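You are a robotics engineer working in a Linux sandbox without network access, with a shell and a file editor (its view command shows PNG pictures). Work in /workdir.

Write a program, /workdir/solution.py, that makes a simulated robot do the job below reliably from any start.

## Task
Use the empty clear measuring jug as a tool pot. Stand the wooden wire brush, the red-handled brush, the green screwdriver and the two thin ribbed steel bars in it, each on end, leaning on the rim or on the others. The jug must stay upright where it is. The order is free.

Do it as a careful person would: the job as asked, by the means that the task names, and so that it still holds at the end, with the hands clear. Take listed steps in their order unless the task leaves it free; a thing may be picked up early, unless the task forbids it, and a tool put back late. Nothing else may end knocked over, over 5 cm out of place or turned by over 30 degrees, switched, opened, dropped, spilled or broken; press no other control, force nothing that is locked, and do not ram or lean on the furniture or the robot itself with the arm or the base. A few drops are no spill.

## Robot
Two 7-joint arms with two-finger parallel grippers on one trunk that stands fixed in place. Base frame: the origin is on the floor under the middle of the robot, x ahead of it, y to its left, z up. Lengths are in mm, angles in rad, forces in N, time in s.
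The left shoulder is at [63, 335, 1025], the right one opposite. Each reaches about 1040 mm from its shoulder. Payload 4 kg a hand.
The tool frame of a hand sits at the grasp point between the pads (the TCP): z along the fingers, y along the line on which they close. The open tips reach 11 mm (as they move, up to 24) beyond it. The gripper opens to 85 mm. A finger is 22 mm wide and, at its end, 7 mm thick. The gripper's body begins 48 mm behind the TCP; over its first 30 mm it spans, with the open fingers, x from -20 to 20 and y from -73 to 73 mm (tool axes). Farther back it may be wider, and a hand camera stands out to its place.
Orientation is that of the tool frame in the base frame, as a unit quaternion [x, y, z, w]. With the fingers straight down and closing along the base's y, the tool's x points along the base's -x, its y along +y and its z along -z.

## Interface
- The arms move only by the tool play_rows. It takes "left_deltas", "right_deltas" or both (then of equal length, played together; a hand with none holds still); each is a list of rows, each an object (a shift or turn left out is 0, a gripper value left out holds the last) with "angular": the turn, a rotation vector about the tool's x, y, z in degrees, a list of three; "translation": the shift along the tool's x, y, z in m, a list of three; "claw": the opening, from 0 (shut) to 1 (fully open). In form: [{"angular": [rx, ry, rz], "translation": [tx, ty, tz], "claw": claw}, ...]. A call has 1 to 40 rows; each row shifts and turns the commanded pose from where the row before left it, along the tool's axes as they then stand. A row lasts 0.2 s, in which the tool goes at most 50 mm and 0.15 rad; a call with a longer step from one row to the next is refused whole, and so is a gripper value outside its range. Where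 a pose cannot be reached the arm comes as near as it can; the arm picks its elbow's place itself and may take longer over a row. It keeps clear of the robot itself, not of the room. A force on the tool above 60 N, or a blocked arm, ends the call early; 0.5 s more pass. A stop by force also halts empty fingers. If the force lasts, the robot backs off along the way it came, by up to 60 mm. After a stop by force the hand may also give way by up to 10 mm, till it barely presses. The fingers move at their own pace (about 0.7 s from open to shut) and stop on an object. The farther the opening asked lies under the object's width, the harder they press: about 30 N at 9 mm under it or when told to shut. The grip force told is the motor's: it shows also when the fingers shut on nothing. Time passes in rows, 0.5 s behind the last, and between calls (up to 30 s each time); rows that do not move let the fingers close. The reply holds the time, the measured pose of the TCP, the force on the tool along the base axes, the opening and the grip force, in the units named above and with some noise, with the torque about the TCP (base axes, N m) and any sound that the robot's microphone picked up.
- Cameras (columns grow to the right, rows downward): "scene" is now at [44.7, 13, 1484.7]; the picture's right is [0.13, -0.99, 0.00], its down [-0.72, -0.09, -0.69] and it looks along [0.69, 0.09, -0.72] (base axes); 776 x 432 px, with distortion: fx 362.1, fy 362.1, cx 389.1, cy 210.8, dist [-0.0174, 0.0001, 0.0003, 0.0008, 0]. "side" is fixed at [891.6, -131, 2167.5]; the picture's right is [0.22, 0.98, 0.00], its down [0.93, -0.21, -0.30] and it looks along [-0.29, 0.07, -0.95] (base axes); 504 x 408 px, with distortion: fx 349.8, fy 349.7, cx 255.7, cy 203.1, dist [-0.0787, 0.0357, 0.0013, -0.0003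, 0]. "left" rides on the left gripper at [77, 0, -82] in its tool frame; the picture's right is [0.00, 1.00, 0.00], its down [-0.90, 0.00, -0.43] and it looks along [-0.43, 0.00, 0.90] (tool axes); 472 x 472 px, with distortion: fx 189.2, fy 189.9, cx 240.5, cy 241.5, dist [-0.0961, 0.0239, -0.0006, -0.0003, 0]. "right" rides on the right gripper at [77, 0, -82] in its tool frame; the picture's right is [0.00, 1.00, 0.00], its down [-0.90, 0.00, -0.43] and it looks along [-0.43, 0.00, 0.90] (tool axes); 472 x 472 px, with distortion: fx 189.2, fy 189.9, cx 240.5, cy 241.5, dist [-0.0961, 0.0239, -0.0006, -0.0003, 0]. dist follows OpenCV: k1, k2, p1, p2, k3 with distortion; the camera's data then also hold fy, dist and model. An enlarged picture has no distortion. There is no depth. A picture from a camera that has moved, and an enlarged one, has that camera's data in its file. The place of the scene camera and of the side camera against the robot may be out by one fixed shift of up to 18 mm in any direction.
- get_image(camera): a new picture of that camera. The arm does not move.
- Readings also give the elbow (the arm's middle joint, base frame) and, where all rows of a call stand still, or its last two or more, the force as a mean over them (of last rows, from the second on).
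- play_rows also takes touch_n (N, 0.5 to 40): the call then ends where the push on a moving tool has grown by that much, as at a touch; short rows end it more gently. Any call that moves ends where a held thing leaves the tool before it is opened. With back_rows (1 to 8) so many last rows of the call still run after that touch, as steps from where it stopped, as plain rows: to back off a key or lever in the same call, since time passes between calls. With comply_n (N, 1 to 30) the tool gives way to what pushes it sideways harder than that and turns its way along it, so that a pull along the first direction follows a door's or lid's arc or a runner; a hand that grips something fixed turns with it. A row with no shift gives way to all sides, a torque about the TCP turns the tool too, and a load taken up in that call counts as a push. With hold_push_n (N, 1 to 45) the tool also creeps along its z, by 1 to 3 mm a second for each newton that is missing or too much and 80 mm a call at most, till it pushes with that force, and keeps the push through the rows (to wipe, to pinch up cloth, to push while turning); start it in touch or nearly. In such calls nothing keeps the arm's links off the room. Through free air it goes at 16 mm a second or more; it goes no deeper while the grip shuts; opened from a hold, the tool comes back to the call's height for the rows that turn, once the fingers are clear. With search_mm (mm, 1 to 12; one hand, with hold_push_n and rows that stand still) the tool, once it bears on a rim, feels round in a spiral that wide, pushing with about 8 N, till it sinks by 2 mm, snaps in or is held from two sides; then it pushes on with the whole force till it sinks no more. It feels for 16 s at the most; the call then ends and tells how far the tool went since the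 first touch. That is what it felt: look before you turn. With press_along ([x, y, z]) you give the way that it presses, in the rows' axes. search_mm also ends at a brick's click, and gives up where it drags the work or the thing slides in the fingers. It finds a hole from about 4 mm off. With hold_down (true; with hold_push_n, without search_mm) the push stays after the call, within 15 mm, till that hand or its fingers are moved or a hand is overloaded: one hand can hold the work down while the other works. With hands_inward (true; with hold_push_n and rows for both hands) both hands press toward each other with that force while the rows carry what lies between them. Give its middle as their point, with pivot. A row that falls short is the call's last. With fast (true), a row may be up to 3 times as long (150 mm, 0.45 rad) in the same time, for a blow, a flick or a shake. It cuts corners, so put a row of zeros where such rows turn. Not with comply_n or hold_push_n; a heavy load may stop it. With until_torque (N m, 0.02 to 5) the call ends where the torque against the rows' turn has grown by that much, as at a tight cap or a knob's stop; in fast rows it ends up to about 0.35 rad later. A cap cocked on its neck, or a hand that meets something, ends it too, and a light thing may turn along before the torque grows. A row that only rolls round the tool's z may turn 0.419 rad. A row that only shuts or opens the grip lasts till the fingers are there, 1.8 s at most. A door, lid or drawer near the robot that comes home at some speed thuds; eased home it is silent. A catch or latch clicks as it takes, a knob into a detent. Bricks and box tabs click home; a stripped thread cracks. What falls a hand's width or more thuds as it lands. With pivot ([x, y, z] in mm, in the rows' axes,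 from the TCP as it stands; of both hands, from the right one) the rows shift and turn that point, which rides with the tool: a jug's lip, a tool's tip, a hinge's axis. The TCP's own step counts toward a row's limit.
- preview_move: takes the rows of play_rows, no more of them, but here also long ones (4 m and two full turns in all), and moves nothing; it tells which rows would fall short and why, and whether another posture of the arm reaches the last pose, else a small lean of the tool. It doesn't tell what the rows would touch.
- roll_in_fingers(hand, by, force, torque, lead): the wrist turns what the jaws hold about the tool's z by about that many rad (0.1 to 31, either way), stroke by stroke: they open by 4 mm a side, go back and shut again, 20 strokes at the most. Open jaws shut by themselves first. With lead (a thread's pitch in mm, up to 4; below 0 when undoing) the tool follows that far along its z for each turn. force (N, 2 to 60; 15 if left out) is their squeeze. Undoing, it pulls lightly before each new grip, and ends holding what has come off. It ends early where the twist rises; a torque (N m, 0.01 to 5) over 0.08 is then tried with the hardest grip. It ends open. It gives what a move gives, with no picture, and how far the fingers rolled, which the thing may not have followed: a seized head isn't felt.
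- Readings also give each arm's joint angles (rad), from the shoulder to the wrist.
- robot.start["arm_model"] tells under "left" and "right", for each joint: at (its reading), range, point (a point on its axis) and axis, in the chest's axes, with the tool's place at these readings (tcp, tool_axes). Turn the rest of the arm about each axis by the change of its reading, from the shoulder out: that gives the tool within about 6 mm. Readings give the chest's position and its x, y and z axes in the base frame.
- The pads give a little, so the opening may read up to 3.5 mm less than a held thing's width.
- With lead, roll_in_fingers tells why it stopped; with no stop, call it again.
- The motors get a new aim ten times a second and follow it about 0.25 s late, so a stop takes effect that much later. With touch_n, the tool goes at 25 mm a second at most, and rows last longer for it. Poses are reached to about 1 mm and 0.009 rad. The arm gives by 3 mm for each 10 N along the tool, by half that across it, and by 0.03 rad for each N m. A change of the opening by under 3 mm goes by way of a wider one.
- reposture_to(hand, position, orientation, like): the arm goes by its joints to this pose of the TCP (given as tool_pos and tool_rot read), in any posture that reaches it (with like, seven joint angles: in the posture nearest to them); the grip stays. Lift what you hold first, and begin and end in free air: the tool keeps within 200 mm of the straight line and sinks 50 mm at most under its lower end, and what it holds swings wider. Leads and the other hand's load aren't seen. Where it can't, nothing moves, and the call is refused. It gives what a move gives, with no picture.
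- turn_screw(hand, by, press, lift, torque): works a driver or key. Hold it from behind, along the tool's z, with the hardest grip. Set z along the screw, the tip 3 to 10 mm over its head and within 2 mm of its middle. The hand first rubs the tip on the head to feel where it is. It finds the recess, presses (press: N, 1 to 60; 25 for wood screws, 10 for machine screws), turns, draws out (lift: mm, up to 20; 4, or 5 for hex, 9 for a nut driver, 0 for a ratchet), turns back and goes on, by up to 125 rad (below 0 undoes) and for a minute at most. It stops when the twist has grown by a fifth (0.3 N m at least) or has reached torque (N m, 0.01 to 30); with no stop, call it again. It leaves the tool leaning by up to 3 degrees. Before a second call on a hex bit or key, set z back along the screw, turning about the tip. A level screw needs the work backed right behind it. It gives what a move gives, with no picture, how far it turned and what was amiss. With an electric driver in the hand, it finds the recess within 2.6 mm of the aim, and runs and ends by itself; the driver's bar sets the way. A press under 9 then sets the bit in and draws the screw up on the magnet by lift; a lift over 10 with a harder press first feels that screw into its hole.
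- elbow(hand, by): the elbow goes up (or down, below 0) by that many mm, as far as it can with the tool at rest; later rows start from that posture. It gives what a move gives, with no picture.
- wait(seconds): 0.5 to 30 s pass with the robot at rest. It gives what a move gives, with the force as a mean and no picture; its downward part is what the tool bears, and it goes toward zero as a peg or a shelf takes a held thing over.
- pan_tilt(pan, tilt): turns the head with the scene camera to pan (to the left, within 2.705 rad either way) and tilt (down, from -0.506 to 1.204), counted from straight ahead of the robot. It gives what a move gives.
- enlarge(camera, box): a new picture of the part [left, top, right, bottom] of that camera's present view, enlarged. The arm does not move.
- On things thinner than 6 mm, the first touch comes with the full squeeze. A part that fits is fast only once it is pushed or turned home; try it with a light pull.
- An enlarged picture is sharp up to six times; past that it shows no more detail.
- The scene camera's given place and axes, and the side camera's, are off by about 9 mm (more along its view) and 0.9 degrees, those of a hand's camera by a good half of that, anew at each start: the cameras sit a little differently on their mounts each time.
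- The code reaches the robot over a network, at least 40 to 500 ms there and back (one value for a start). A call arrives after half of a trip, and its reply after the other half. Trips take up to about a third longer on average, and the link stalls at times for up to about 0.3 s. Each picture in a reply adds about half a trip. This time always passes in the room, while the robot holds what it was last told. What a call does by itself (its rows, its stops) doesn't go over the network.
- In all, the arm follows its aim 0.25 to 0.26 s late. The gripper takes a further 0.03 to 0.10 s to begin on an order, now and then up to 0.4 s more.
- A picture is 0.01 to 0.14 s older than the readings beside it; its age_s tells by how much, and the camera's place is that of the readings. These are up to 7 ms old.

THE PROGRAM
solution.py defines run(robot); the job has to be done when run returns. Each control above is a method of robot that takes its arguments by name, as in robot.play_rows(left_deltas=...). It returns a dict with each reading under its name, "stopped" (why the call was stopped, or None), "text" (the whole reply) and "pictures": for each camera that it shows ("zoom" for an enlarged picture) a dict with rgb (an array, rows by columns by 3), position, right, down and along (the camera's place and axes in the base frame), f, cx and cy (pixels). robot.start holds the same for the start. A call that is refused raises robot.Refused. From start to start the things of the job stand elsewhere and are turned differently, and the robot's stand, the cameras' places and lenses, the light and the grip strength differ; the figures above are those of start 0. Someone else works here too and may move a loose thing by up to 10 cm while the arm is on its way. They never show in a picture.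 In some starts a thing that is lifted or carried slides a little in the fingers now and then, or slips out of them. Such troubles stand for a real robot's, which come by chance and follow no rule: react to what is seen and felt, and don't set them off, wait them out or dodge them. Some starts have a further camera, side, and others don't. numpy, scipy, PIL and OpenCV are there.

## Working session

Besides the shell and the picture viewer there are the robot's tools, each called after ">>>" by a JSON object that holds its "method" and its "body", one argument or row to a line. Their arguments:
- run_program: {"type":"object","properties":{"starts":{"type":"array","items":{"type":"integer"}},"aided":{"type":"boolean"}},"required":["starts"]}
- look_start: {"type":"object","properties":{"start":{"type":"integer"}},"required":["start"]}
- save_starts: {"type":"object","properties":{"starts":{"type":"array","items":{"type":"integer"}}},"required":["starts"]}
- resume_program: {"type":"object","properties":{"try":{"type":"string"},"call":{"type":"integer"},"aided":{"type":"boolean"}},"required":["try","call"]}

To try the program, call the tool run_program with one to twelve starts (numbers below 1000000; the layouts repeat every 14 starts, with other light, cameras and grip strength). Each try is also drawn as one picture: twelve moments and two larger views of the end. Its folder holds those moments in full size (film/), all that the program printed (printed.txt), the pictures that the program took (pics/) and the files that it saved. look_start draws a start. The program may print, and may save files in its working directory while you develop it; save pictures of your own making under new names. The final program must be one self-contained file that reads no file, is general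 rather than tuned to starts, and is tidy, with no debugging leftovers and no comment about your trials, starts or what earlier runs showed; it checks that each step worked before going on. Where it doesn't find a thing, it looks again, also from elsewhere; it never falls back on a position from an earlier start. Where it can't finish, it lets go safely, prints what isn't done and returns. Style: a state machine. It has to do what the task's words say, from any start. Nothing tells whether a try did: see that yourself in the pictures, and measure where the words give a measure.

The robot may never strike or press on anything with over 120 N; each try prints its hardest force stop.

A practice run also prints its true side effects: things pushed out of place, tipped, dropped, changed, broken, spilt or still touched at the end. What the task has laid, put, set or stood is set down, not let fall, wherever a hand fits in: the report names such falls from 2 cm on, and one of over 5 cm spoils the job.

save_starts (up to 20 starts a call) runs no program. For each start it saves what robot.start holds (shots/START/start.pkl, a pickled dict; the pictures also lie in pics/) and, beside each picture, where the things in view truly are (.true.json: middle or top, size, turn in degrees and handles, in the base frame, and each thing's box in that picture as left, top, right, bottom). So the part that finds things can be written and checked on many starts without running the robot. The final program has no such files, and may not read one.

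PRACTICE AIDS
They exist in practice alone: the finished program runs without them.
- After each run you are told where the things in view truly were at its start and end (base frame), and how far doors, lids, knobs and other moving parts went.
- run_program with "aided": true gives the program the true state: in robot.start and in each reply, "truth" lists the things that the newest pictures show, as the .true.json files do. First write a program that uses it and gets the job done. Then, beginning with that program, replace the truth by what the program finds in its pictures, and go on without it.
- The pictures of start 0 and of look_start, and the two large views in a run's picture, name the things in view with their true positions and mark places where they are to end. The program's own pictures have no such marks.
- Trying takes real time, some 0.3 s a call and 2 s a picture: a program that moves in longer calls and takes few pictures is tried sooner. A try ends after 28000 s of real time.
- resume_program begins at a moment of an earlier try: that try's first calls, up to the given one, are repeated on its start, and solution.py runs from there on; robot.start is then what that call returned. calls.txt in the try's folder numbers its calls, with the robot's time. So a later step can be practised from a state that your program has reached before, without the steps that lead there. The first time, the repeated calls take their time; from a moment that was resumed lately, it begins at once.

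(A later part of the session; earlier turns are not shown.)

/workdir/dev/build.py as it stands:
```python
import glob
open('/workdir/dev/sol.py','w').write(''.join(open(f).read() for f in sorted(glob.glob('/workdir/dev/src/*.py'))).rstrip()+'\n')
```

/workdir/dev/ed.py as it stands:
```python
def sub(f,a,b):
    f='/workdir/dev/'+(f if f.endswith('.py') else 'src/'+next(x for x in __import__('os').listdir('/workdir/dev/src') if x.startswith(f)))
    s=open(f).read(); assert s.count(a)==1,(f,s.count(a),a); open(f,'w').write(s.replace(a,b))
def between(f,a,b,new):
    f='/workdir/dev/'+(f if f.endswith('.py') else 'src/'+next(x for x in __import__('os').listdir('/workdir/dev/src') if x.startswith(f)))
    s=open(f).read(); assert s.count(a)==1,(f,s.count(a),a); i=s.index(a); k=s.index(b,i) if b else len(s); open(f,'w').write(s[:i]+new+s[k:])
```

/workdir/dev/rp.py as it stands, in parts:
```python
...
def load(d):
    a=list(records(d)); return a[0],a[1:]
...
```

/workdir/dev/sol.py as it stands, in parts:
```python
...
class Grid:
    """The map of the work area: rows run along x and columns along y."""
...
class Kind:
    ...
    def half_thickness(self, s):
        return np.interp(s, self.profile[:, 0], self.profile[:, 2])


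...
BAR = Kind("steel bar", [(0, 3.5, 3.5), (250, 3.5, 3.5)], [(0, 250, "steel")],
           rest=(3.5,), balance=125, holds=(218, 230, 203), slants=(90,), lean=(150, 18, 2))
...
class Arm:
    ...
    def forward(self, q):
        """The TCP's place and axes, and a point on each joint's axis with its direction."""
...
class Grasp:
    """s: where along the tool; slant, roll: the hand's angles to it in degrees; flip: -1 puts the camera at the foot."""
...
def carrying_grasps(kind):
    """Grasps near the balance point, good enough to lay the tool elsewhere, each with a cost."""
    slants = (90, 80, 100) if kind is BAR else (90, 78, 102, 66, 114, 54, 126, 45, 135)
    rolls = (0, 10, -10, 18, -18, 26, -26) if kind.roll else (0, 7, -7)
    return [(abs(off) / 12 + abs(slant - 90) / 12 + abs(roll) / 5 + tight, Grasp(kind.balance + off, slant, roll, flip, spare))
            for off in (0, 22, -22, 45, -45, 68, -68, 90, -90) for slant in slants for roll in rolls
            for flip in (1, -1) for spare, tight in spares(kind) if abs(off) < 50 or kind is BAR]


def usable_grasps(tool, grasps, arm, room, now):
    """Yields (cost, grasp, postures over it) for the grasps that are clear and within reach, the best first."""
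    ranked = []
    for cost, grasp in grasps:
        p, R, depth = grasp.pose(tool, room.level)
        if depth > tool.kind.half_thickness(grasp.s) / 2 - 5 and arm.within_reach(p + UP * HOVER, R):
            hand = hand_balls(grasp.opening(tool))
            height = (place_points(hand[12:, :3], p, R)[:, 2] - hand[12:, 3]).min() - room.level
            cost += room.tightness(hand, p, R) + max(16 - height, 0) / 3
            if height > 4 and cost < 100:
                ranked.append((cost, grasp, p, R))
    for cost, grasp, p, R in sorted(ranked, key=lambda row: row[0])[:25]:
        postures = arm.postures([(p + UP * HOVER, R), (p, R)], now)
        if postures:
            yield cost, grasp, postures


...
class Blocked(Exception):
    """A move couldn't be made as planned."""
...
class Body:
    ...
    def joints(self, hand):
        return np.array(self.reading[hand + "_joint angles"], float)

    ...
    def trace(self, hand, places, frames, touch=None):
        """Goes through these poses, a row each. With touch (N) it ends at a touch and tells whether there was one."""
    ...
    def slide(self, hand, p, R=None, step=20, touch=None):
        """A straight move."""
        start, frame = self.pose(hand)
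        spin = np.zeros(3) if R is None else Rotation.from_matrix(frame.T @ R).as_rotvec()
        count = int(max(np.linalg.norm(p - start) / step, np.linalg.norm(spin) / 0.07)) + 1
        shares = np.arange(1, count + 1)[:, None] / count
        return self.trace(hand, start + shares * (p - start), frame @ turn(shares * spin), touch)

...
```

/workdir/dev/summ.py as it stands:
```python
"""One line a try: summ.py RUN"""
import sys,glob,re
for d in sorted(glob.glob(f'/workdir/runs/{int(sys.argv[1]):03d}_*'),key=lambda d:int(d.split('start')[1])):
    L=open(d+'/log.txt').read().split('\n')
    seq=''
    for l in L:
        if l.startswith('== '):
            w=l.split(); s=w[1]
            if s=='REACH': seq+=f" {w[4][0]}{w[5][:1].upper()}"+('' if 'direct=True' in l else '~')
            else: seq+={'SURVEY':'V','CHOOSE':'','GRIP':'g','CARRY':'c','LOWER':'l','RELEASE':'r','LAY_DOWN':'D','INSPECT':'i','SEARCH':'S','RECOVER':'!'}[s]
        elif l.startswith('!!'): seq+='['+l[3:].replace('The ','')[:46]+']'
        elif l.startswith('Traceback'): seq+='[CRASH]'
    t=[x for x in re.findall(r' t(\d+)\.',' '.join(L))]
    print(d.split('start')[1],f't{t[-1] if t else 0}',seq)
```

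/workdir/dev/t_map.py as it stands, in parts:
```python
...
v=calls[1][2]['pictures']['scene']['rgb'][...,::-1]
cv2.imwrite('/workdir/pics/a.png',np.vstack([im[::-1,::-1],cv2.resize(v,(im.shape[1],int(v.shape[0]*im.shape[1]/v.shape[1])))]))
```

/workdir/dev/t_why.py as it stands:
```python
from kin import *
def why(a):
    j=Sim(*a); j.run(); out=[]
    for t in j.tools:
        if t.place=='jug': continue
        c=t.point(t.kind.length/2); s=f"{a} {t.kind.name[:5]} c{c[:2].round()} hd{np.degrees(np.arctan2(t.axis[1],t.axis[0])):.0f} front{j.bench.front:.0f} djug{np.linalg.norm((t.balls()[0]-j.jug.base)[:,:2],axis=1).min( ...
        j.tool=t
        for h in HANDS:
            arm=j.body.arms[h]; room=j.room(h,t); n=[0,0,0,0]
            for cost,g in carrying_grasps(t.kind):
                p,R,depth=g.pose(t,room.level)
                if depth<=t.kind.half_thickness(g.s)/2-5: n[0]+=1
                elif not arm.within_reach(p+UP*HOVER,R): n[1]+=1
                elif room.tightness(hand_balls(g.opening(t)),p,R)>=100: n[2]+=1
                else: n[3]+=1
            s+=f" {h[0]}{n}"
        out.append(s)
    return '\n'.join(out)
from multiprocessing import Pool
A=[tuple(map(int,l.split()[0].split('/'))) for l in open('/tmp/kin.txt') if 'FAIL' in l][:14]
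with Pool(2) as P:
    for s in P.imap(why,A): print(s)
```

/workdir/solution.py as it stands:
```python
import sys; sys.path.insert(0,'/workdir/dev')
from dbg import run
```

```bash
cd /workdir/dev; python - <<'E'
from ed import *
between('50',"    slants = (90, 80, 100) if kind is BAR","    return [(abs(off)","""    slants, steep = (90, 79, 101, 67, 113, 55, 125, 45, 135), 6 if kind is BAR else 12
    rolls = (0, 10, -10, 18, -18, 26, -26) if kind.roll else (0, 7, -7, 14, -14, 21, -21)
""")
sub('50',"abs(slant - 90) / 12 + abs(roll) / 5 + tight, Grasp(kind.balance","abs(slant - 90) / steep + abs(roll) / (5 if kind.roll else 3) + tight, Grasp(kind.balance")
sub('50',"        if depth > tool.kind.half_thickness(grasp.s) / 2 - 5 and arm","        bite = depth + 5 * abs(np.tan(np.radians(grasp.slant - 90)))\n        if bite > tool.kind.half_thickness(grasp.s) / 2 - 5 and arm")
sub('t_why.py',"if depth<=t","if depth+5 * abs(np.tan(np.radians(g.slant - 90)))<=t")
E
python build.py; python t_why.py | grep .
```

```text
(9, 1) red-h c[991. 497.] hd48 front604 djug328 att0 l[552, 708, 0, 0] r[552, 708, 0, 0]
(12, 1) wire  c[ 868. -252.] hd109 front602 djug257 att0 l[0, 1890, 0, 0] r[0, 1890, 0, 0]
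(3, 2) red-h c[942. 316.] hd-61 front554 djug385 att0 l[552, 708, 0, 0] r[552, 708, 0, 0]
(13, 2) red-h c[948. 265.] hd-70 front554 djug223 att0 l[552, 708, 0, 0] r[552, 708, 0, 0]
(13, 3) red-h c[931. 404.] hd-120 front554 djug320 att0 l[552, 708, 0, 0] r[552, 708, 0, 0]
```

>>> {"method": "run_program", "body": {
  "starts": [9,10,12,13],
  "aided": true
}}

```text
start 9: the program ran to its end; ended at 854 s after 421 calls; force stops 0; side effects: none; picture: runs/017_start9/film.png
truly, at the start (base frame, mm): wire brush middle [807.0, -369.0, 920.0], turned 30.0 degrees; measuring jug middle [785.0, 50.0, 972.0], turned 0.0 degrees; grease brush middle [703.0, 457.0, 908.0], turned 48.0 degrees; cross screwdriver middle [725.0, 196.0, 915.0], turned -26.0 degrees; ribbed cross bar middle [651.0, -184.0, 904.0], turned 86.0 degrees; ribbed cross bar middle [816.0, -140.0, 904.0], turned -149.0 degrees
truly, at the end (base frame, mm): wire brush middle [743.0, 24.0, 1036.0], turned -133.0 degrees; measuring jug middle [783.0, 49.0, 972.0], turned -2.0 degrees; grease brush middle [753.0, 83.0, 1012.0], turned 128.0 degrees; cross screwdriver middle [782.0, 26.0, 1004.0], turned 113.0 degrees; ribbed cross bar middle [738.0, 54.0, 1006.0], turned -8.0 degrees; ribbed cross bar middle [728.0, 48.0, 1012.0], turned -176.0 degrees; spattered gas nozzle middle [948.0, -140.0, 1022.0], turned 0.0 degrees; steel test coupon middle [728.0, -500.0, 905.0], turned -80.0 degrees; rebar offcut middle [835.0, 560.0, 912.0], turned -93.0 degrees; bending pin middle [948.0, 170.0, 965.0], turned 0.0 degrees; rebar offcut middle [857.0, 560.0, 912.0], turned -91.0 degrees; offcut tin middle [868.0, 560.0, 925.0], turned -90.0 degrees; left workbench drawer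 middle [795.0, 404.0, 778.0], slid to 0.0 (shut 0.0, open 415.0); steel test coupon middle [818.0, -500.0, 905.0], turned -97.0 degrees; rebar offcut middle [879.0, 560.0, 912.0], turned -89.0 degrees
truly, parts that move: left workbench drawer slides from 0 (shut) to 415 (open) mm: 0 at the start, 0 to 0 on the way, 0 at the end; vice jaw slides from 0 (shut) to 80 (open) mm: -0 at the start, -0 to -0 on the way, -0 at the end; vice screw bar turns from 0 (shut) to 200 (open) degrees: -0 at the start, -0 to -0 on the way, -0 at the end; parts scale tare button slides from 0 (shut) to 2 (open) mm: -0 at the start, -0 to -0 on the way, -0 at the end; right workbench drawer slides from 0 (shut) to 415 (open) mm: 0 at the start, 0 to 0 on the way, 0 at the end; bench grinder switch turns from -7 (shut) to 7 (open) degrees: -7 at the start, -7 to -7 on the way, -7 at the end; bench grinder wheels turns from 0 (shut) to 180 (open) degrees: 0 at the start, 0 to 0 on the way, 0 at the end
The red-handled brush slipped out of the fingers.
The wire brush slipped out of the fingers.
The steel bar isn't where it was.
All five tools stand in the jug.

start 10: the program ran to its end; ended at 687 s after 323 calls; force stops 0; side effects: none; picture: runs/017_start10/film.png
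truly, at the start (base frame, mm): wire brush middle [759.0, -321.0, 920.0], turned 176.0 degrees; measuring jug middle [621.0, -118.0, 972.0], turned -14.0 degrees; grease brush middle [840.0, 321.0, 908.0], turned 9.0 degrees; cross screwdriver middle [626.0, 169.0, 915.0], turned 5.0 degrees; ribbed cross bar middle [749.0, -418.0, 904.0], turned 8.0 degrees; ribbed cross bar middle [727.0, -264.0, 904.0], turned -179.0 degrees
truly, at the end (base frame, mm): wire brush middle [592.0, -147.0, 1036.0], turned -113.0 degrees; measuring jug middle [621.0, -118.0, 972.0], turned -14.0 degrees; grease brush middle [589.0, -81.0, 1012.0], turned 125.0 degrees; cross screwdriver middle [631.0, -120.0, 1003.0], turned 151.0 degrees; ribbed cross bar middle [566.0, -137.0, 1024.0], turned 46.0 degrees; ribbed cross bar middle [575.0, -109.0, 1005.0], turned -17.0 degrees; steel test coupon middle [678.0, -500.0, 905.0], turned -80.0 degrees; steel test coupon middle [768.0, -500.0, 905.0], turned -97.0 degrees; bending pin middle [898.0, 170.0, 965.0], turned 0.0 degrees
truly, parts that move: left workbench drawer slides from 0 (shut) to 415 (open) mm: 0 at the start, 0 to 0 on the way, 0 at the end; vice jaw slides from 0 (shut) to 80 (open) mm: -0 at the start, -0 to -0 on the way, -0 at the end; vice screw bar turns from 0 (shut) to 200 (open) degrees: -0 at the start, -0 to -0 on the way, -0 at the end; parts scale tare button slides from 0 (shut) to 2 (open) mm: -0 at the start, -0 to -0 on the way, -0 at the end; right workbench drawer slides from 0 (shut) to 415 (open) mm: 0 at the start, 0 to 0 on the way, 0 at the end; bench grinder switch turns from -7 (shut) to 7 (open) degrees: -7 at the start, -7 to -7 on the way, -7 at the end; anti-spatter spray bottle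 trigger turns from 0 (shut) to 20 (open) degrees: -0 at the start, -0 to -0 on the way, -0 at the end; bench grinder wheels turns from 0 (shut) to 180 (open) degrees: 0 at the start, 0 to 0 on the way, 0 at the end
All five tools stand in the jug.

start 12: the program ran to its end; ended at 669 s after 342 calls; force stops 0; side effects: none; picture: runs/017_start12/film.png
truly, at the start (base frame, mm): wire brush middle [783.0, -401.0, 920.0], turned 1.0 degrees; measuring jug middle [750.0, 54.0, 972.0], turned 68.0 degrees; grease brush middle [861.0, 424.0, 908.0], turned -176.0 degrees; cross screwdriver middle [907.0, 257.0, 915.0], turned 174.0 degrees; ribbed cross bar middle [751.0, -329.0, 904.0], turned 169.0 degrees; ribbed cross bar middle [635.0, -67.0, 904.0], turned -85.0 degrees
truly, at the end (base frame, mm): wire brush middle [734.0, 15.0, 1023.0], turned -131.0 degrees; measuring jug middle [750.0, 54.0, 972.0], turned 67.0 degrees; grease brush middle [728.0, 74.0, 1013.0], turned 139.0 degrees; cross screwdriver middle [764.0, 40.0, 997.0], turned 102.0 degrees; ribbed cross bar middle [696.0, 39.0, 1026.0], turned 173.0 degrees; ribbed cross bar middle [743.0, -3.0, 1019.0], turned -93.0 degrees; steel test coupon middle [728.0, -500.0, 905.0], turned -80.0 degrees; spattered gas nozzle middle [948.0, -140.0, 1022.0], turned 0.0 degrees; rebar offcut middle [835.0, 560.0, 912.0], turned -93.0 degrees; steel test coupon middle [818.0, -500.0, 905.0], turned -97.0 degrees; bending pin middle [948.0, 170.0, 965.0], turned 0.0 degrees; left workbench drawer middle [795.0, 404.0, 778.0], slid to 0.0 (shut 0.0, open 415.0); rebar offcut middle [857.0, 560.0, 912.0], turned -91.0 degrees
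truly, parts that move: left workbench drawer slides from 0 (shut) to 415 (open) mm: 0 at the start, 0 to 0 on the way, 0 at the end; vice jaw slides from 0 (shut) to 80 (open) mm: -0 at the start, -0 to -0 on the way, -0 at the end; vice screw bar turns from 0 (shut) to 200 (open) degrees: -0 at the start, -0 to -0 on the way, -0 at the end; parts scale tare button slides from 0 (shut) to 2 (open) mm: -0 at the start, -0 to -0 on the way, -0 at the end; right workbench drawer slides from 0 (shut) to 415 (open) mm: 0 at the start, 0 to 0 on the way, 0 at the end; anti-spatter spray bottle trigger turns from 0 (shut) to 20 (open) degrees: -0 at the start, -0 to -0 on the way, -0 at the end; bench grinder switch turns from -7 (shut) to 7 (open) degrees: -7 at the start, -7 to -7 on the way, -7 at the end; bench grinder wheels turns from 0 (shut) to 180 (open) degrees: 0 at the start, 0 to 0 on the way, 0 at the end
The green screwdriver slipped out of the fingers.
The steel bar didn't reach the jug's floor.
All five tools stand in the jug.

start 13: the program ran to its end; ended at 886 s after 418 calls; force stops 0; side effects: none; picture: runs/017_start13/film.png
truly, at the start (base frame, mm): wire brush middle [701.0, -440.0, 920.0], turned 19.0 degrees; measuring jug middle [620.0, 19.0, 972.0], turned 101.0 degrees; grease brush middle [629.0, 487.0, 908.0], turned -9.0 degrees; cross screwdriver middle [921.0, 260.0, 915.0], turned -63.0 degrees; ribbed cross bar middle [660.0, -231.0, 904.0], turned 150.0 degrees; ribbed cross bar middle [734.0, -126.0, 904.0], turned -173.0 degrees
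truly, at the end (base frame, mm): wire brush middle [604.0, -26.0, 1037.0], turned -126.0 degrees; measuring jug middle [620.0, 19.0, 972.0], turned 101.0 degrees; grease brush middle [607.0, 40.0, 1013.0], turned 114.0 degrees; cross screwdriver middle [641.0, -17.0, 1004.0], turned 129.0 degrees; ribbed cross bar middle [669.0, 11.0, 1025.0], turned 171.0 degrees; ribbed cross bar middle [596.0, 5.0, 1009.0], turned 173.0 degrees; steel test coupon middle [678.0, -550.0, 905.0], turned -80.0 degrees
truly, parts that move: left workbench drawer slides from 0 (shut) to 415 (open) mm: 0 at the start, 0 to 0 on the way, 0 at the end; vice jaw slides from 0 (shut) to 80 (open) mm: -0 at the start, -0 to -0 on the way, -0 at the end; vice screw bar turns from 0 (shut) to 200 (open) degrees: -0 at the start, -0 to -0 on the way, -0 at the end; parts scale tare button slides from 0 (shut) to 2 (open) mm: -0 at the start, -0 to -0 on the way, -0 at the end; right workbench drawer slides from 0 (shut) to 415 (open) mm: 0 at the start, 0 to 0 on the way, 0 at the end; anti-spatter spray bottle trigger turns from 0 (shut) to 20 (open) degrees: -0 at the start, -0 to -0 on the way, -0 at the end; bench grinder switch turns from -7 (shut) to 7 (open) degrees: -7 at the start, -7 to -7 on the way, -7 at the end; bench grinder wheels turns from 0 (shut) to 180 (open) degrees: 0 at the start, 0 to 0 on the way, 0 at the end
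A move was cut short: the hand fell short
A move was cut short: the hand fell short
The steel bar didn't reach the jug's floor.
The steel bar slipped out of the fingers.
All five tools stand in the jug.
```

View /workdir/runs/017_start13/film.png

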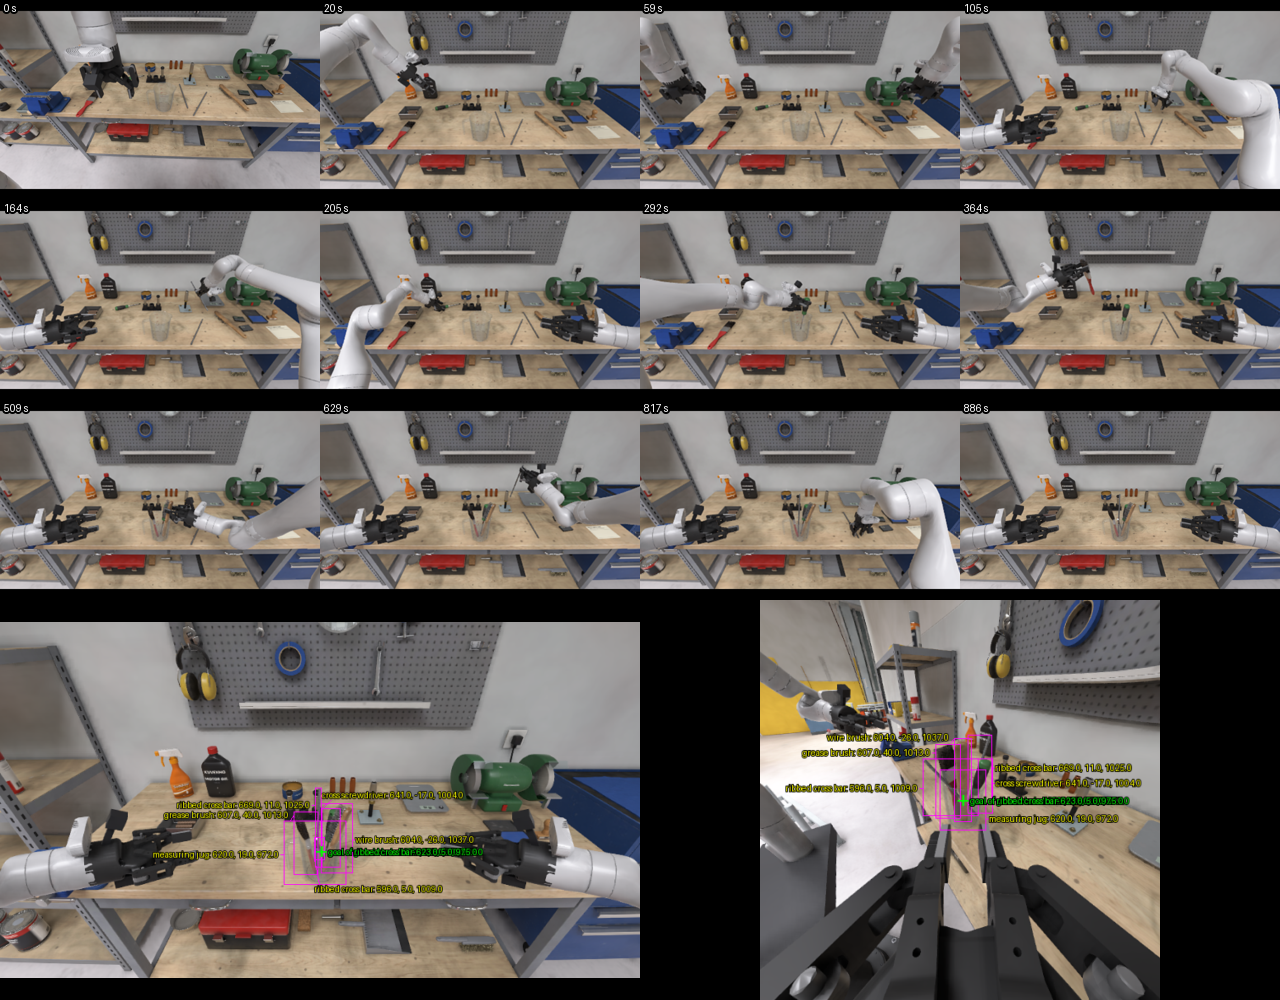

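```bash
cd /workdir/dev; python summ.py 017; cat dbg.py; cut -c1-200 ../runs/017_start13/log.txt | grep -n -B3 -A3 -i 'short\|slipped' | head -70
```

```text
9 t852 V rS~gD lGgclri lR~gD lRgc[red-handled brush slipped out of the fingers.]!S lRgclri rW~g[wire brush slipped out of the fingers.]!SiS rW~gD rWgclri rSgclri rS[steel bar isn't where it was.] rSgclri[All five tools stand in the jug.]
10 t685 V rS~gD lGgclri lR~gD lRgclri rWgclri rSgclri rS~gD rSgclri[All five tools stand in the jug.]
12 t668 V lG~gD[green screwdriver slipped out of the fingers.]!S lG~gD lGgclri lRgclri rW~gD rWgclri rSgclri rSgcl[steel bar didn't reach the jug's floor.]clri[All five tools stand in the jug.]
13 t884 V rS~gD[A move was cut short: the hand fell short]!D[A move was cut short: the hand fell short]!D lG~gD lGgclri lRgclri rW~gD rWgclri rSgcl[steel bar didn't reach the jug's floor.]c[steel bar slipped out of the fingers.]!S rS~gD rSgclri rSgclri[All five tools stand in the jug.]
"""Development wrapper: records every call, logs beliefs against the truth, draws overlays."""
import sys,os,time,pickle,traceback
os.environ.setdefault('OMP_NUM_THREADS','1')
import sol
from sol import *
np.set_printoptions(precision=1,suppress=True,linewidth=200)
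NAMES={'wire brush':WIRE_BRUSH,'grease brush':RED_BRUSH,'cross screwdriver':SCREWDRIVER,'ribbed cross bar':BAR}
class Rec:
    def __init__(s,robot,log):
        s._r,s.start,s.Refused,s.log,s.n,s.truth,s.t=robot,robot.start,robot.Refused,log,0,{},0
        os.makedirs('rec',exist_ok=True); s.dump(robot.start)
    def dump(s,x):
        with open(f'rec/{s.n//50:03d}.pkl','ab') as f: pickle.dump(x,f)
    def __getattr__(s,name):
        def f(**k):
            s.n+=1
            try: r=getattr(s._r,name)(**k)
            except s.Refused as e:
                s.dump((name,k,str(e))); s.log(f'   {s.n} {name} REFUSED {e}'); raise
            s.dump((name,k,r))
            if r.get('truth'): s.truth=[t for t in r['truth'] if t['name'] in NAMES or 'jug' in t['name']] or s.truth
            h=k.get('hand') or next((h for h in HANDS if h+'_deltas' in k),None)
            if h:
                s.t=r['time']
                extra=[x for x in r if 'reach' in x or 'sound' in x or 'short' in x]
                s.log(f"   {s.n} {name[:4]}{len(k.get(h+'_deltas',[])) or ''} t{r['time']} {h[0]} p{np.array(r[h+'_tool_pos'])} F{np.linalg.norm(r[h+'_contact_force']):.1f} w{r[h+'_width']} q{np.array(r[h+'_joint angles'])}"+(f" dq{np.abs(np.array(r[h+'_joint angles'])-k['like']).max():.2f}" if 'like' in k else '')+(' STOP '+r['stopped'][:70] if r['stopped'] else '')+''.join(f' [{x}: {r[x]}]' for x in extra))
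            return r
        return f
class Dbg(Job):
    def __init__(s,robot,draw=True):
        s.out=open('log.txt','w'); s.rec=Rec(robot,s.log) if not isinstance(robot,Replay) else robot; s.draw=draw; s.views=[]
        sol.print=lambda *a:(s.log('!! '+' '.join(map(str,a))),print(*a))
        super().__init__(s.rec)
        look=s.body.look
        def look2(*a,**k):
            v=look(*a,**k); v.n=s.rec.n; v.clean={k:x.copy() for k,x in v.looks.items()}; s.views.append(v); return v
        s.body.look=look2
    def log(s,x): s.out.write(x+'\n'); s.out.flush()
    def describe(s,t):
        if t.foot is None: return f'{t.kind.name[:5]}:None'
        c=t.point(t.kind.length/2); o=f'{t.kind.name[:5]}:{t.place}'
        if t.place in('jug','hand'): o+=f' foot{t.foot-s.jug.base} {np.degrees(np.arccos(t.axis[2])):.0f}@{np.degrees(np.arctan2(t.axis[1],t.axis[0])):.0f}'
        else: o+=f' c{c} yaw{np.degrees(np.arctan2(t.axis[1],t.axis[0])):.0f}'
        T=[x for x in s.rec.truth if NAMES.get(x['name']) is t.kind]
        if T:
            x=min(T,key=lambda x:np.linalg.norm(c-x['centre'])); o+=f" err{c-x['centre']} z{x['foot_top_z']}"
            if t.place=='jug' and x.get('handles'):
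                a=unit(np.array(x['handles'][0])-x['centre']); a=a*np.sign(a[2]); o+=f" true{np.degrees(np.arccos(a[2])):.0f}@{np.degrees(np.arctan2(a[1],a[0])):.0f}"
        if t.doubted: o+=' DOUBTED' 
        return o
    def wrap(s,name,views,f,which):
        fresh=[]
        for v in views:
            w=View.__new__(View); w.__dict__.update(v.__dict__); w.looks=v.clean; fresh.append(w)
        if not isinstance(s.rec,Replay):
            with open('cases.pkl','ab') as fh: pickle.dump(dict(name=name,views=[(v.camera,v.n,s.body.mounts[v.camera],v.typical,np.packbits(np.isnan(v.clean['red']))) for v in views],tools=[(t.kind.name,t.place,t.foot,t.axis,t.face) for t in s.tools],jug=(s.jug.base,s.jug.handle),level=s.level,truth=s.rec.truth,hold=s.hold and (s.tools.index(s.tool),s.hold.foot,s.hold.axis,s.hold.opening,s.body.pose(s.hand))),fh)
        r=f()
        for t in which():
            shs,ags=sightings(t.kind,t.foot,t.axis,fresh) if t.foot is not None else (np.zeros(1),)*2; sh=shs.max()
            if sh>.7 or t.place!='bench': s.log(f'  {name} {s.describe(t)} seen '+' '.join(f'{int(a*9.9)}{int(b*9.9)}' for a,b in zip(shs,ags)))
        if s.draw:
            for v in views:
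                im=v.rgb[...,::-1].copy(); im[np.isnan(v.clean['red'])]//=2
                for t in s.tools:
                    if t.foot is not None:
                        for p in v.project(t.point(np.linspace(0,t.kind.length,9))):
                            if np.abs(p).max()<3000: cv2.circle(im,tuple(p.round().astype(int)),2,{'jug':(255,255,0),'hand':(255,0,255),'bench':(0,255,255),None:(0,0,255)}[t.place],-1)
                for h in(0,145):
                    for p in v.project(s.jug.base+UP*h+heading(np.arange(16)*np.pi/8)*s.jug.radius(h)):
                        if np.abs(p).max()<3000: cv2.circle(im,tuple(p.round().astype(int)),1,(0,255,0),-1)
                cv2.imwrite(f'ov_{v.n:03d}.jpg',im)
        return r
    def update_lying(s,views): return s.wrap('lying',views,lambda:Job.update_lying(s,views),lambda:s.tools_at('bench',None))
    def update_standing(s,views): return s.wrap('stand',views,lambda:Job.update_standing(s,views),lambda:s.tools_at('jug',None))
    def update_hold(s,views,wide=True):
        h=s.hold; r=s.wrap('hold',views,lambda:Job.update_hold(s,views,wide),lambda:[s.tool]); g=s.hold
        s.log(f'  hold s {-h.foot@h.axis:.0f}->{-g.foot@g.axis:.0f} slant {np.degrees(np.arccos(-h.axis[2])):.1f}->{np.degrees(np.arccos(-g.axis[2])):.1f} same={g is h}'); return r
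    def update_jug(s,views):
        b,val=fit_jug(views,s.level,s.jug.base,130); old=s.jug.base; r=Job.update_jug(s,views)
        T=[x for x in s.rec.truth if 'jug' in x['name']]
        s.log(f'  jug {r} val{val:.2f} shift{(b-old)[:2]}'+(f" err{(s.jug.base-T[0]['centre']+15*heading(np.radians(T[0]['yaw'])))[:2]} yaw{T[0]['yaw']} z{T[0]['foot_top_z']}" if T else '')); return r
    def straddles(s):
        r=Job.straddles(s); t=s.tool; v=s.views[-1:]; f,a,val=fit_lying(t.kind,t.foot,t.axis,v,s.level); off=f+a*s.grasp.s-t.point(s.grasp.s); R=s.body.pose(s.hand)[1]
        s.log(f'  straddles {r} {t.kind.name[:5]} share{sightings(t.kind,t.foot,t.axis,v)[0][0]:.2f} exp{sightings(t.kind,t.foot,t.axis,v)[1][0]:.2f} fit{sightings(t.kind,f,a,v)[1][0]:.2f} lat{off@R[:,1]:.0f} along{off@a:.0f}'); return r
    def go_over_jug(s,like):
        r=Job.go_over_jug(s,like)
        if r:
            p,R=s.stand.p,s.stand.R; a=R@s.hold.axis
            s.log(f'  plan c{s.stand.cost:.1f} foot{(p+R@s.hold.foot-s.jug.base)[:2]} {np.degrees(np.arccos(a[2])):.0f}@{np.degrees(np.arctan2(a[1],a[0])):.0f} az{np.degrees(np.arctan2(R[1,2],R[0,2])):.0f} pit{-np.degrees(np.arcsin(R[2,2])):.0f} q{s.stand.postures[0]}')
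        else: s.log('  plan NONE')
        return r
    def step(s,state):
        s.log(f'== {state.name} t{s.rec.t} cpu{time.process_time():.0f}'+(f' {s.hand} {s.tool.kind.name} {s.grasp} direct={s.direct}' if state is State.REACH else ''))
        s.views=[]
        return super().step(state)
def records(d):
    import glob
    for fn in sorted(glob.glob(d+'/rec/*.pkl')):
        with open(fn,'rb') as f:
            while True:
                try: yield pickle.load(f)
                except EOFError: break
class Replay:
    class Refused(Exception): pass
    def __init__(s,d):
        s.f=records(d); s.start=next(s.f); s.n=0; s.truth={}; s.t=0
    def __getattr__(s,name):
        def f(**k):
            n,k0,r=next(s.f,('end',0,0)); s.n+=1
            if n!=name: raise EOFError(f'diverged at {s.n}: {name} vs {n}')
            if isinstance(r,str): raise s.Refused(r)
            if r.get('truth'): s.truth=[t for t in r['truth'] if t['name'] in NAMES or 'jug' in t['name']] or s.truth
            s.t=r.get('time',s.t)
            return r
        return f
def run(robot):
    j=Dbg(robot)
    try: j.run()
    except Exception:
        j.log(traceback.format_exc()); print(traceback.format_exc()[-700:])
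56-   58 reposture_to REFUSED it found no way there; nothing moved
57-   59 play40 t138.7 r p[ 960.5 -154.7 1277.9] F1.2 w7.2 q[-0.2  1.  -1.1  0.8  1.1  0.3  2.9]
58-   60 play20 t142.2 r p[ 954.2 -200.3 1176.5] F1.9 w7.2 q[-0.3  1.2 -1.7  0.8  1.6  0.7  3.1] [right hand out of reach, approached as far as the arm can: row 10 (row 10: joint 7 at its end (1 is at th
59:!! A move was cut short: the hand fell short
60-== RECOVER t142.2 cpu30
61-== LAY_DOWN t142.2 cpu30
62-  hold steel:hand foot[ 411.2 -160.5  374.6] 149@-148 err[3.1 0.8 0.6] z[1062.0, 1279.0] seen 95 56 75
--
64-   64 reposture_to REFUSED it found no way there; nothing moved
65-   65 play40 t154.4 r p[ 934.4  -73.9 1184.6] F0.9 w7.2 q[-0.3  1.3 -1.5  0.9  1.7  0.2  3. ] [right hand out of reach, approached as far as the arm can: row 39 (row 39: joint 7 at its end (1 is at th
66-   66 play16 t155.3 r p[ 933.6  -72.8 1183.1] F1.8 w7.2 q[-0.3  1.3 -1.5  0.9  1.6  0.2  3.1] [right hand out of reach, approached as far as the arm can: row 1 (row 1: joint 7 at its end (1 is at the 
67:!! A move was cut short: the hand fell short
68-== RECOVER t155.3 cpu32
69-== LAY_DOWN t155.3 cpu32
70-  hold steel:hand foot[345.1 -19.6 399.5] 159@-105 err[2.3 0.9 2.2] z[1064.0, 1303.0] seen 95 46 75
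--
339-  stand wire :jug foot[-12.6  -3.4   4.3] 16@-124 err[-14.3  -3.2  -2.1] z[904.0, 1170.0] true7@-127 seen 94 00 94
340-   298 repo t646.3 r p[ 774.8 -348.6 1376.9] F1.1 w7.0 q[ 0.3  0.4  0.3  1.7 -0.4 -1.  -0.1] dq0.03
341-   299 repo t648.3 r p[ 776.7 -165.4 1415.4] F2.4 w0.0 q[ 0.4  0.4  0.3  1.6 -0.1 -0.7 -0.3] dq0.19 STOP stopped (right hand): the held thing left the tool; the commanded pose
342:!! The steel bar slipped out of the fingers.
343-== RECOVER t648.3 cpu78
344-== CHOOSE t648.3 cpu78
345-== SEARCH t648.3 cpu78
```

```bash
cd /workdir/dev; cut -c1-150 ../runs/017_start13/log.txt | sed -n '42,80p'; grep -c REFUSED ../runs/017*/log.txt; grep -h 'REFUSED' ../runs/017*/log.txt | cut -c8-90 | sort | uniq -c | sort -rn | head -5; cat t_ref.py
```

```text
  lying steel:bench c[ 664.  -231.1  905.5] yaw150 err[ 4.  -0.1  1.5] z[900.0, 907.0] seen 79 99
  lying steel:bench c[ 731.  -128.1  906.4] yaw-173 err[-3.  -2.1  2.4] z[900.0, 907.0] seen 99 79
== GRIP t108.1 cpu28
   47 play2 t110.3 r p[ 726.3 -129.2 1000. ] F0.5 w37.6 q[ 0.3  0.9 -0.2  0.7  0.2  1.4  2.9]
   48 play16 t114.2 r p[ 726.3 -129.   938. ] F1.3 w37.6 q[ 0.2  0.9 -0.2  0.9  0.2  1.2  2.9]
   49 play14 t117.7 r p[ 725.8 -128.4  924.6] F1.4 w37.6 q[ 0.2  0.9 -0.2  0.9  0.2  1.2  2.9] STOP stopped in row 14 (right hand): the force on the t
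   50 play2 t118.8 r p[ 726.7 -129.3  927.2] F1.5 w37.6 q[ 0.2  0.9 -0.2  0.9  0.2  1.2  2.9]
  straddles True steel share0.94 exp0.99 fit0.99 lat-1 along-7
   52 play1 t120.7 r p[ 726.8 -129.2  927.4] F1.1 w7.2 q[ 0.2  0.9 -0.2  0.9  0.2  1.2  2.9]
   53 play9 t123.2 r p[ 727.2 -128.5 1000.2] F1.0 w7.2 q[ 0.2  0.9 -0.2  0.7  0.2  1.4  2.9]
== LAY_DOWN t123.2 cpu28
  hold steel:hand foot[ 235.3 -115.5   76.6] 91@-172 err[ 0.3 -0.3  1.3] z[973.0, 981.0] seen 85 69 49
  hold s 129->132 slant 78.9->78.9 same=False
   57 repo t129.8 r p[ 863.7  -30.8 1389.3] F0.7 w7.2 q[ 0.4  0.7 -0.2  0.7  0.7  0.5  2.3] dq0.01
   58 reposture_to REFUSED it found no way there; nothing moved
   59 play40 t138.7 r p[ 960.5 -154.7 1277.9] F1.2 w7.2 q[-0.2  1.  -1.1  0.8  1.1  0.3  2.9]
   60 play20 t142.2 r p[ 954.2 -200.3 1176.5] F1.9 w7.2 q[-0.3  1.2 -1.7  0.8  1.6  0.7  3.1] [right hand out of reach, approached as far as the arm c
!! A move was cut short: the hand fell short
== RECOVER t142.2 cpu30
== LAY_DOWN t142.2 cpu30
  hold steel:hand foot[ 411.2 -160.5  374.6] 149@-148 err[3.1 0.8 0.6] z[1062.0, 1279.0] seen 95 56 75
  hold s 132->134 slant 78.9->77.9 same=False
   64 reposture_to REFUSED it found no way there; nothing moved
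   65 play40 t154.4 r p[ 934.4  -73.9 1184.6] F0.9 w7.2 q[-0.3  1.3 -1.5  0.9  1.7  0.2  3. ] [right hand out of reach, approached as far as the arm c
   66 play16 t155.3 r p[ 933.6  -72.8 1183.1] F1.8 w7.2 q[-0.3  1.3 -1.5  0.9  1.6  0.2  3.1] [right hand out of reach, approached as far as the arm c
!! A move was cut short: the hand fell short
== RECOVER t155.3 cpu32
== LAY_DOWN t155.3 cpu32
  hold steel:hand foot[345.1 -19.6 399.5] 159@-105 err[2.3 0.9 2.2] z[1064.0, 1303.0] seen 95 46 75
  hold s 134->134 slant 77.9->77.6 same=False
   70 repo t159.8 r p[ 899.8  -94.5 1166.1] F1.9 w7.2 q[-0.3  1.1 -1.3  1.   1.4  0.5  2.9] dq0.07
   71 repo t162.0 r p[ 840.2 -177.2 1119.2] F1.6 w7.2 q[-0.3  0.9 -1.1  1.   1.1  0.8  2.9] dq0.03
   72 repo t163.6 r p[ 806.6 -258.8 1088.5] F1.1 w7.2 q[-0.3  0.8 -1.1  1.   0.9  1.1  2.9] dq0.06
   73 repo t165.4 r p[ 716.7 -334.2 1002.5] F2.1 w7.2 q[-0.3  0.9 -0.8  0.9  0.7  1.3  2.9] dq0.02
   74 play16 t169.3 r p[ 717.9 -335.   942.3] F0.7 w7.2 q[-0.4  0.9 -0.8  1.1  0.7  1.2  2.9]
   75 play24 t172.6 r p[ 717.9 -333.7  927.7] F1.3 w7.2 q[-0.4  0.9 -0.8  1.1  0.7  1.2  2.8] STOP stopped in row 13 (right hand): the force on the to
   76 play1 t173.9 r p[ 717.  -333.9  927.5] F0.6 w25.2 q[-0.4  0.9 -0.8  1.1  0.7  1.2  2.8]
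   77 play9 t176.6 r p[ 717.3 -334.3  998.3] F0.6 w25.2 q[-0.3  0.9 -0.8  1.   0.6  1.3  2.9]
== CHOOSE t176.6 cpu34
../runs/017_start10/log.txt:4
../runs/017_start12/log.txt:2
../runs/017_start13/log.txt:3
../runs/017_start9/log.txt:3
     10 reposture_to REFUSED it found no way there; nothing moved
      2 eposture_to REFUSED it found no way there; nothing moved
import sys,glob
from rp import *
np.set_printoptions(precision=2)
for d in sys.argv[1:]:
    start,calls=load(glob.glob('/workdir/runs/'+d)[0]); last=start
    for n,(name,k,r) in enumerate(calls,1):
        if isinstance(r,str):
            h=k['hand']; print(d[4:],n,h[0],np.array(last[h+'_tool_pos']).round(),np.array(last[h+'_joint angles']),'->',np.round(k['position']),np.array(k['like']))
        elif 'left_tool_pos' in r: last=r
```

```bash
cd /workdir/dev; python t_ref.py 017_start9 017_start10 017_start12 017_start13 | cut -c1-190; python - <<'E'
import pickle,numpy as np
m=pickle.load(open('/workdir/dev/maps/13.pkl','rb')); print(np.array(m['start']['arm_model']['right']['range']).round(2).tolist())
b=m['bench']; import sol; X=sol.Grid.XY[b['top']]; print(X.min(0),X.max(0))
E
```

```text
start9 345 r [ 794. -185. 1158.] [ 0.12  0.57  0.04  1.81  0.34 -0.86 -0.41] -> [ 654.  -84. 1162.] [ 0.13  0.66  0.    2.09  0.56 -1.56  0.17]
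start9 392 r [ 678. -303. 1137.] [ 0.53  0.72 -0.06  1.55  1.63  1.54 -2.69] -> [ 655. -105. 1171.] [ 0.67  0.73 -0.11  1.92  2.28  1.68 -2.9 ]
start9 400 r [ 739. -231. 1155.] [ 0.45  0.39  0.06  1.69  1.65  0.6  -1.58] -> [ 616.  -13. 1243.] [ 0.43  0.15  0.05  1.91  0.76 -0.41 -0.52]
start10 227 r [ 716. -574. 1135.] [-0.23  0.42  0.03  1.37  0.47  0.59 -0.79] -> [ 703. -417. 1158.] [-0.48  0.36 -0.03  1.9   1.12 -0.81 -0.36]
start10 230 r [ 703. -418. 1158.] [-0.61  0.37 -0.2   1.9   1.13 -0.75 -0.32] -> [ 496. -265. 1162.] [-0.62  0.51 -0.    2.12  1.62 -1.76 -0.01]
start10 293 r [ 768. -526. 1037.] [-0.12  0.62  0.09  1.24  0.33  0.65 -2.27] -> [ 737. -431. 1165.] [-0.48  0.5   0.03  1.78  1.1  -1.01 -1.01]
start10 297 r [ 738. -431. 1165.] [-0.37  0.51  0.18  1.79  1.07 -1.07 -1.04] -> [ 508. -293. 1182.] [-0.65  0.55 -0.    2.11  1.54 -1.84 -0.4 ]
start12 148 l [ 922.  428. 1113.] [-0.21  0.91 -0.54  0.67 -2.32 -0.83  0.52] -> [ 881.  329. 1142.] [-0.32  0.76 -0.14  1.32 -1.91  0.7   1.72]
start12 294 r [ 760. -132. 1126.] [-0.12  0.85 -0.01  0.88 -1.16  1.36  1.18] -> [ 745. -180. 1185.] [-0.23  0.97 -0.    1.08 -1.77  1.65  1.9 ]
start13 58 r [ 864.  -31. 1389.] [ 0.38  0.65 -0.18  0.68  0.74  0.5   2.31] -> [ 920. -268. 1065.] [-0.01  0.87  0.15  0.85  2.29 -0.7   0.96]
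start13 64 r [ 954. -200. 1176.] [-0.32  1.24 -1.72  0.79  1.56  0.67  3.07] -> [ 875.  -40. 1091.] [-0.17  1.   -0.69  1.    2.3  -0.43  1.73]
start13 265 r [ 689. -338.  974.] [ 0.07  0.52 -0.03  1.54  0.39  0.63  1.72] -> [ 700. -242. 1074.] [-0.16  0.48  0.02  2.    0.97 -0.89  0.59]
[[-3.05, 3.05], [-2.2, 2.2], [-3.05, 3.05], [0.03, 2.53], [-3.05, 3.05], [-2.04, 2.04], [-3.05, 3.05]]
[ 554. -812.] [1190.  818.]
```

```bash
cd /workdir/dev; python - <<'E'
from ed import *
between('60',"                now = self.joints(hand)\n","    def frame_around","""                self.follow_by_rows(hand, q)
                self.slide(hand, place, frame)

    def follow_by_rows(self, hand, q):
        \"\"\"Leads the hand along the way that it would take by the joints, as long as the elbow keeps to that way.\"\"\"
        now = self.joints(hand)
        way = np.linspace(now, q, int(np.abs(q - now).sum() / 0.09) + 3)[1:]
        for part in np.array_split(way, len(way) // 14 + 1):
            self.trace(hand, *self.arms[hand].forward(part)[:2])
            if np.abs(self.joints(hand) - part[-1])[:4].max() > 0.6:
                raise Blocked("the elbow left its way")

""")
E
python build.py; cp sol.py ../solution.py; grep -h -A3 REFUSED ../runs/017_start{9,10,12}/log.txt | grep play | cut -c1-120 | head -12
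```

```text
   346 play24 t688.4 r p[ 653.6  -84.2 1160.6] F1.8 w7.0 q[ 0.2  0.7  0.1  2.1  0.5 -1.6  0.1]
   347 play2 t689.5 r p[ 654.5  -84.2 1162.5] F1.8 w7.0 q[ 0.2  0.7  0.1  2.1  0.5 -1.6  0.1]
   393 play20 t789.1 r p[ 653.2 -104.8 1170.1] F1.2 w7.2 q[ 0.7  0.7 -0.   1.9  2.2  1.6 -2.9]
   394 play2 t790.2 r p[ 654.1 -105.  1171.2] F0.6 w7.2 q[ 0.7  0.7 -0.   1.9  2.3  1.6 -3. ]
   401 play40 t807.0 r p[ 615.6  -12.7 1240.9] F1.6 w7.2 q[ 0.8  0.1  0.5  1.9  0.8 -0.5 -0.6]
   402 play1 t807.9 r p[ 615.7  -12.7 1240.5] F1.2 w7.2 q[ 0.8  0.1  0.5  1.9  0.8 -0.5 -0.6]
   403 play2 t808.9 r p[ 615.7  -13.6 1242.8] F2.3 w7.2 q[ 0.8  0.1  0.5  1.9  0.8 -0.5 -0.6]
   228 play40 t474.8 r p[ 703.3 -418.2 1158.7] F1.2 w7.2 q[-0.6  0.4 -0.2  1.9  1.1 -0.8 -0.3]
   229 play2 t475.9 r p[ 703.2 -417.5 1157.5] F1.7 w7.2 q[-0.6  0.4 -0.2  1.9  1.1 -0.8 -0.3]
   231 play29 t482.5 r p[ 496.6 -264.7 1160.6] F1.0 w7.2 q[-0.8  0.5 -0.3  2.1  1.7 -1.6 -0. ]
   232 play2 t483.5 r p[ 496.6 -264.6 1161.6] F0.4 w7.2 q[-0.8  0.5 -0.3  2.1  1.7 -1.6 -0. ]
   294 play40 t624.7 r p[ 796.5 -509.9 1142.9] F1.2 w7.1 q[-0.3  0.5  0.2  1.6  0.9 -0.6 -1.4]
```

>>> {"method": "run_program", "body": {
  "starts": [28,29]
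}}

```text
start 28: the program ran to its end; ended at 726 s after 392 calls; force stops 0; side effects: none; picture: runs/018_start28/film.png
truly, at the start (base frame, mm): wire brush middle [728.0, -376.0, 920.0], turned 155.0 degrees; measuring jug middle [716.0, 77.0, 972.0], turned 2.0 degrees; grease brush middle [573.0, 475.0, 908.0], turned -80.0 degrees; cross screwdriver middle [817.0, 412.0, 915.0], turned 173.0 degrees; ribbed cross bar middle [649.0, -255.0, 904.0], turned 178.0 degrees; ribbed cross bar middle [603.0, -165.0, 904.0], turned 10.0 degrees
truly, at the end (base frame, mm): wire brush middle [688.0, 58.0, 1025.0], turned -142.0 degrees; measuring jug middle [716.0, 77.0, 972.0], turned 1.0 degrees; grease brush middle [686.0, 112.0, 1012.0], turned 121.0 degrees; cross screwdriver middle [714.0, 75.0, 995.0], turned 100.0 degrees; ribbed cross bar middle [644.0, 76.0, 1025.0], turned 6.0 degrees; ribbed cross bar middle [737.0, 60.0, 1015.0], turned 109.0 degrees; spattered gas nozzle middle [848.0, -140.0, 1022.0], turned 0.0 degrees; rebar offcut middle [735.0, 560.0, 912.0], turned -93.0 degrees; rebar offcut middle [757.0, 560.0, 912.0], turned -91.0 degrees; offcut tin middle [768.0, 560.0, 925.0], turned -90.0 degrees; bending pin middle [848.0, 170.0, 965.0], turned 0.0 degrees; steel test coupon middle [628.0, -500.0, 905.0], turned -80.0 degrees; rebar offcut middle [779.0, 560.0, 912.0], turned -89.0 degrees; left workbench drawer middle [695.0, 404.0, 778.0], slid to 0.0 (shut 0.0, open 415.0); rebar offcut middle [801.0, 560.0, 912.0], turned -87.0 degrees; steel test coupon middle [718.0, -500.0, 905.0], turned -97.0 degrees
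truly, parts that move: left workbench drawer slides from 0 (shut) to 415 (open) mm: 0 at the start, 0 to 0 on the way, 0 at the end; vice jaw slides from 0 (shut) to 80 (open) mm: -0 at the start, -0 to -0 on the way, -0 at the end; vice screw bar turns from 0 (shut) to 200 (open) degrees: -0 at the start, -0 to -0 on the way, -0 at the end; parts scale tare button slides from 0 (shut) to 2 (open) mm: -0 at the start, -0 to -0 on the way, -0 at the end; anti-spatter spray bottle trigger turns from 0 (shut) to 20 (open) degrees: -0 at the start, -0 to -0 on the way, -0 at the end; right workbench drawer slides from 0 (shut) to 415 (open) mm: 0 at the start, 0 to 0 on the way, 0 at the end; bench grinder switch turns from -7 (shut) to 7 (open) degrees: -7 at the start, -7 to -7 on the way, -7 at the end
The green screwdriver couldn't be gripped there.
The green screwdriver slipped out of the fingers.
The steel bar slipped out of the fingers.
The steel bar didn't reach the jug's floor.
All five tools stand in the jug.

start 29: the program ran to its end; ended at 598 s after 293 calls; force stops 0; side effects: none; picture: runs/018_start29/film.png
truly, at the start (base frame, mm): wire brush middle [657.0, -339.0, 920.0], turned -161.0 degrees; measuring jug middle [572.0, 6.0, 972.0], turned 140.0 degrees; grease brush middle [616.0, 473.0, 908.0], turned 102.0 degrees; cross screwdriver middle [810.0, 248.0, 915.0], turned 4.0 degrees; ribbed cross bar middle [697.0, -234.0, 904.0], turned 168.0 degrees; ribbed cross bar middle [656.0, -158.0, 904.0], turned 170.0 degrees
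truly, at the end (base frame, mm): wire brush middle [566.0, -21.0, 1026.0], turned -155.0 degrees; measuring jug middle [572.0, 6.0, 972.0], turned 140.0 degrees; grease brush middle [593.0, 37.0, 1014.0], turned 87.0 degrees; cross screwdriver middle [591.0, -5.0, 992.0], turned 135.0 degrees; ribbed cross bar middle [574.0, -49.0, 1026.0], turned -101.0 degrees; ribbed cross bar middle [630.0, -15.0, 1022.0], turned -55.0 degrees; steel test coupon middle [628.0, -500.0, 905.0], turned -80.0 degrees
truly, parts that move: left workbench drawer slides from 0 (shut) to 415 (open) mm: 0 at the start, 0 to 0 on the way, 0 at the end; vice jaw slides from 0 (shut) to 80 (open) mm: -0 at the start, -0 to -0 on the way, -0 at the end; vice screw bar turns from 0 (shut) to 200 (open) degrees: -0 at the start, -0 to -0 on the way, -0 at the end; parts scale tare button slides from 0 (shut) to 2 (open) mm: -0 at the start, -0 to -0 on the way, -0 at the end; right workbench drawer slides from 0 (shut) to 415 (open) mm: 0 at the start, 0 to 0 on the way, 0 at the end; bench grinder switch turns from -7 (shut) to 7 (open) degrees: -7 at the start, -7 to -7 on the way, -7 at the end; bench grinder wheels turns from 0 (shut) to 180 (open) degrees: 0 at the start, 0 to 0 on the way, 0 at the end
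The wire brush didn't reach the jug's floor.
All five tools stand in the jug.
```

```bash
cd /workdir/dev; ls ../runs/018_start28 ../runs/018_start28/film; ls ../runs/018_start28/pics | tail -6; cat > endv.py <<'E'
"""endv.py RUN: the last three enlarged pictures of each try, one row a try."""
import sys,glob,cv2,numpy as np
rows=[]
for d in sorted(glob.glob(f'/workdir/runs/{sys.argv[1]}*')):
    if sys.argv[2:] and d.split('start')[-1] not in sys.argv[2:]: continue
    fs=sorted(glob.glob(d+'/pics/*zoom*.png')+glob.glob(d+'/pics/*zoom*.jpg'))[-3:]
    ims=[]
    for f in fs:
        im=cv2.imread(f); h,w=im.shape[:2]; m=min(h,w); ims.append(cv2.resize(im[(h-m)//2:(h+m)//2,(w-m)//2:(w+m)//2],(300,300),interpolation=cv2.INTER_AREA))
    r=np.hstack(ims); cv2.putText(r,d.split('/')[-1],(4,18),0,.6,(0,255,255),2); rows.append(r)
if len(rows)>3:
    rows+=[rows[0]*0]*(len(rows)%2); rows=[np.hstack(rows[i:i+2]) for i in range(0,len(rows),2)]
cv2.imwrite('/workdir/pics/a.png',np.vstack(rows))
E
python endv.py 018
```

```text
../runs/018_start28:
calls.txt
film
film.png
pics
printed.txt
solution.py

../runs/018_start28/film:
00_0s.png
01_19s.png
02_43s.png
03_107s.png
04_139s.png
05_177s.png
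06_226s.png
07_281s.png
08_347s.png
09_483s.png
10_613s.png
11_726s.png
436_zoom.json
436_zoom.png
437_zoom.json
437_zoom.png
438_zoom.json
438_zoom.png
```

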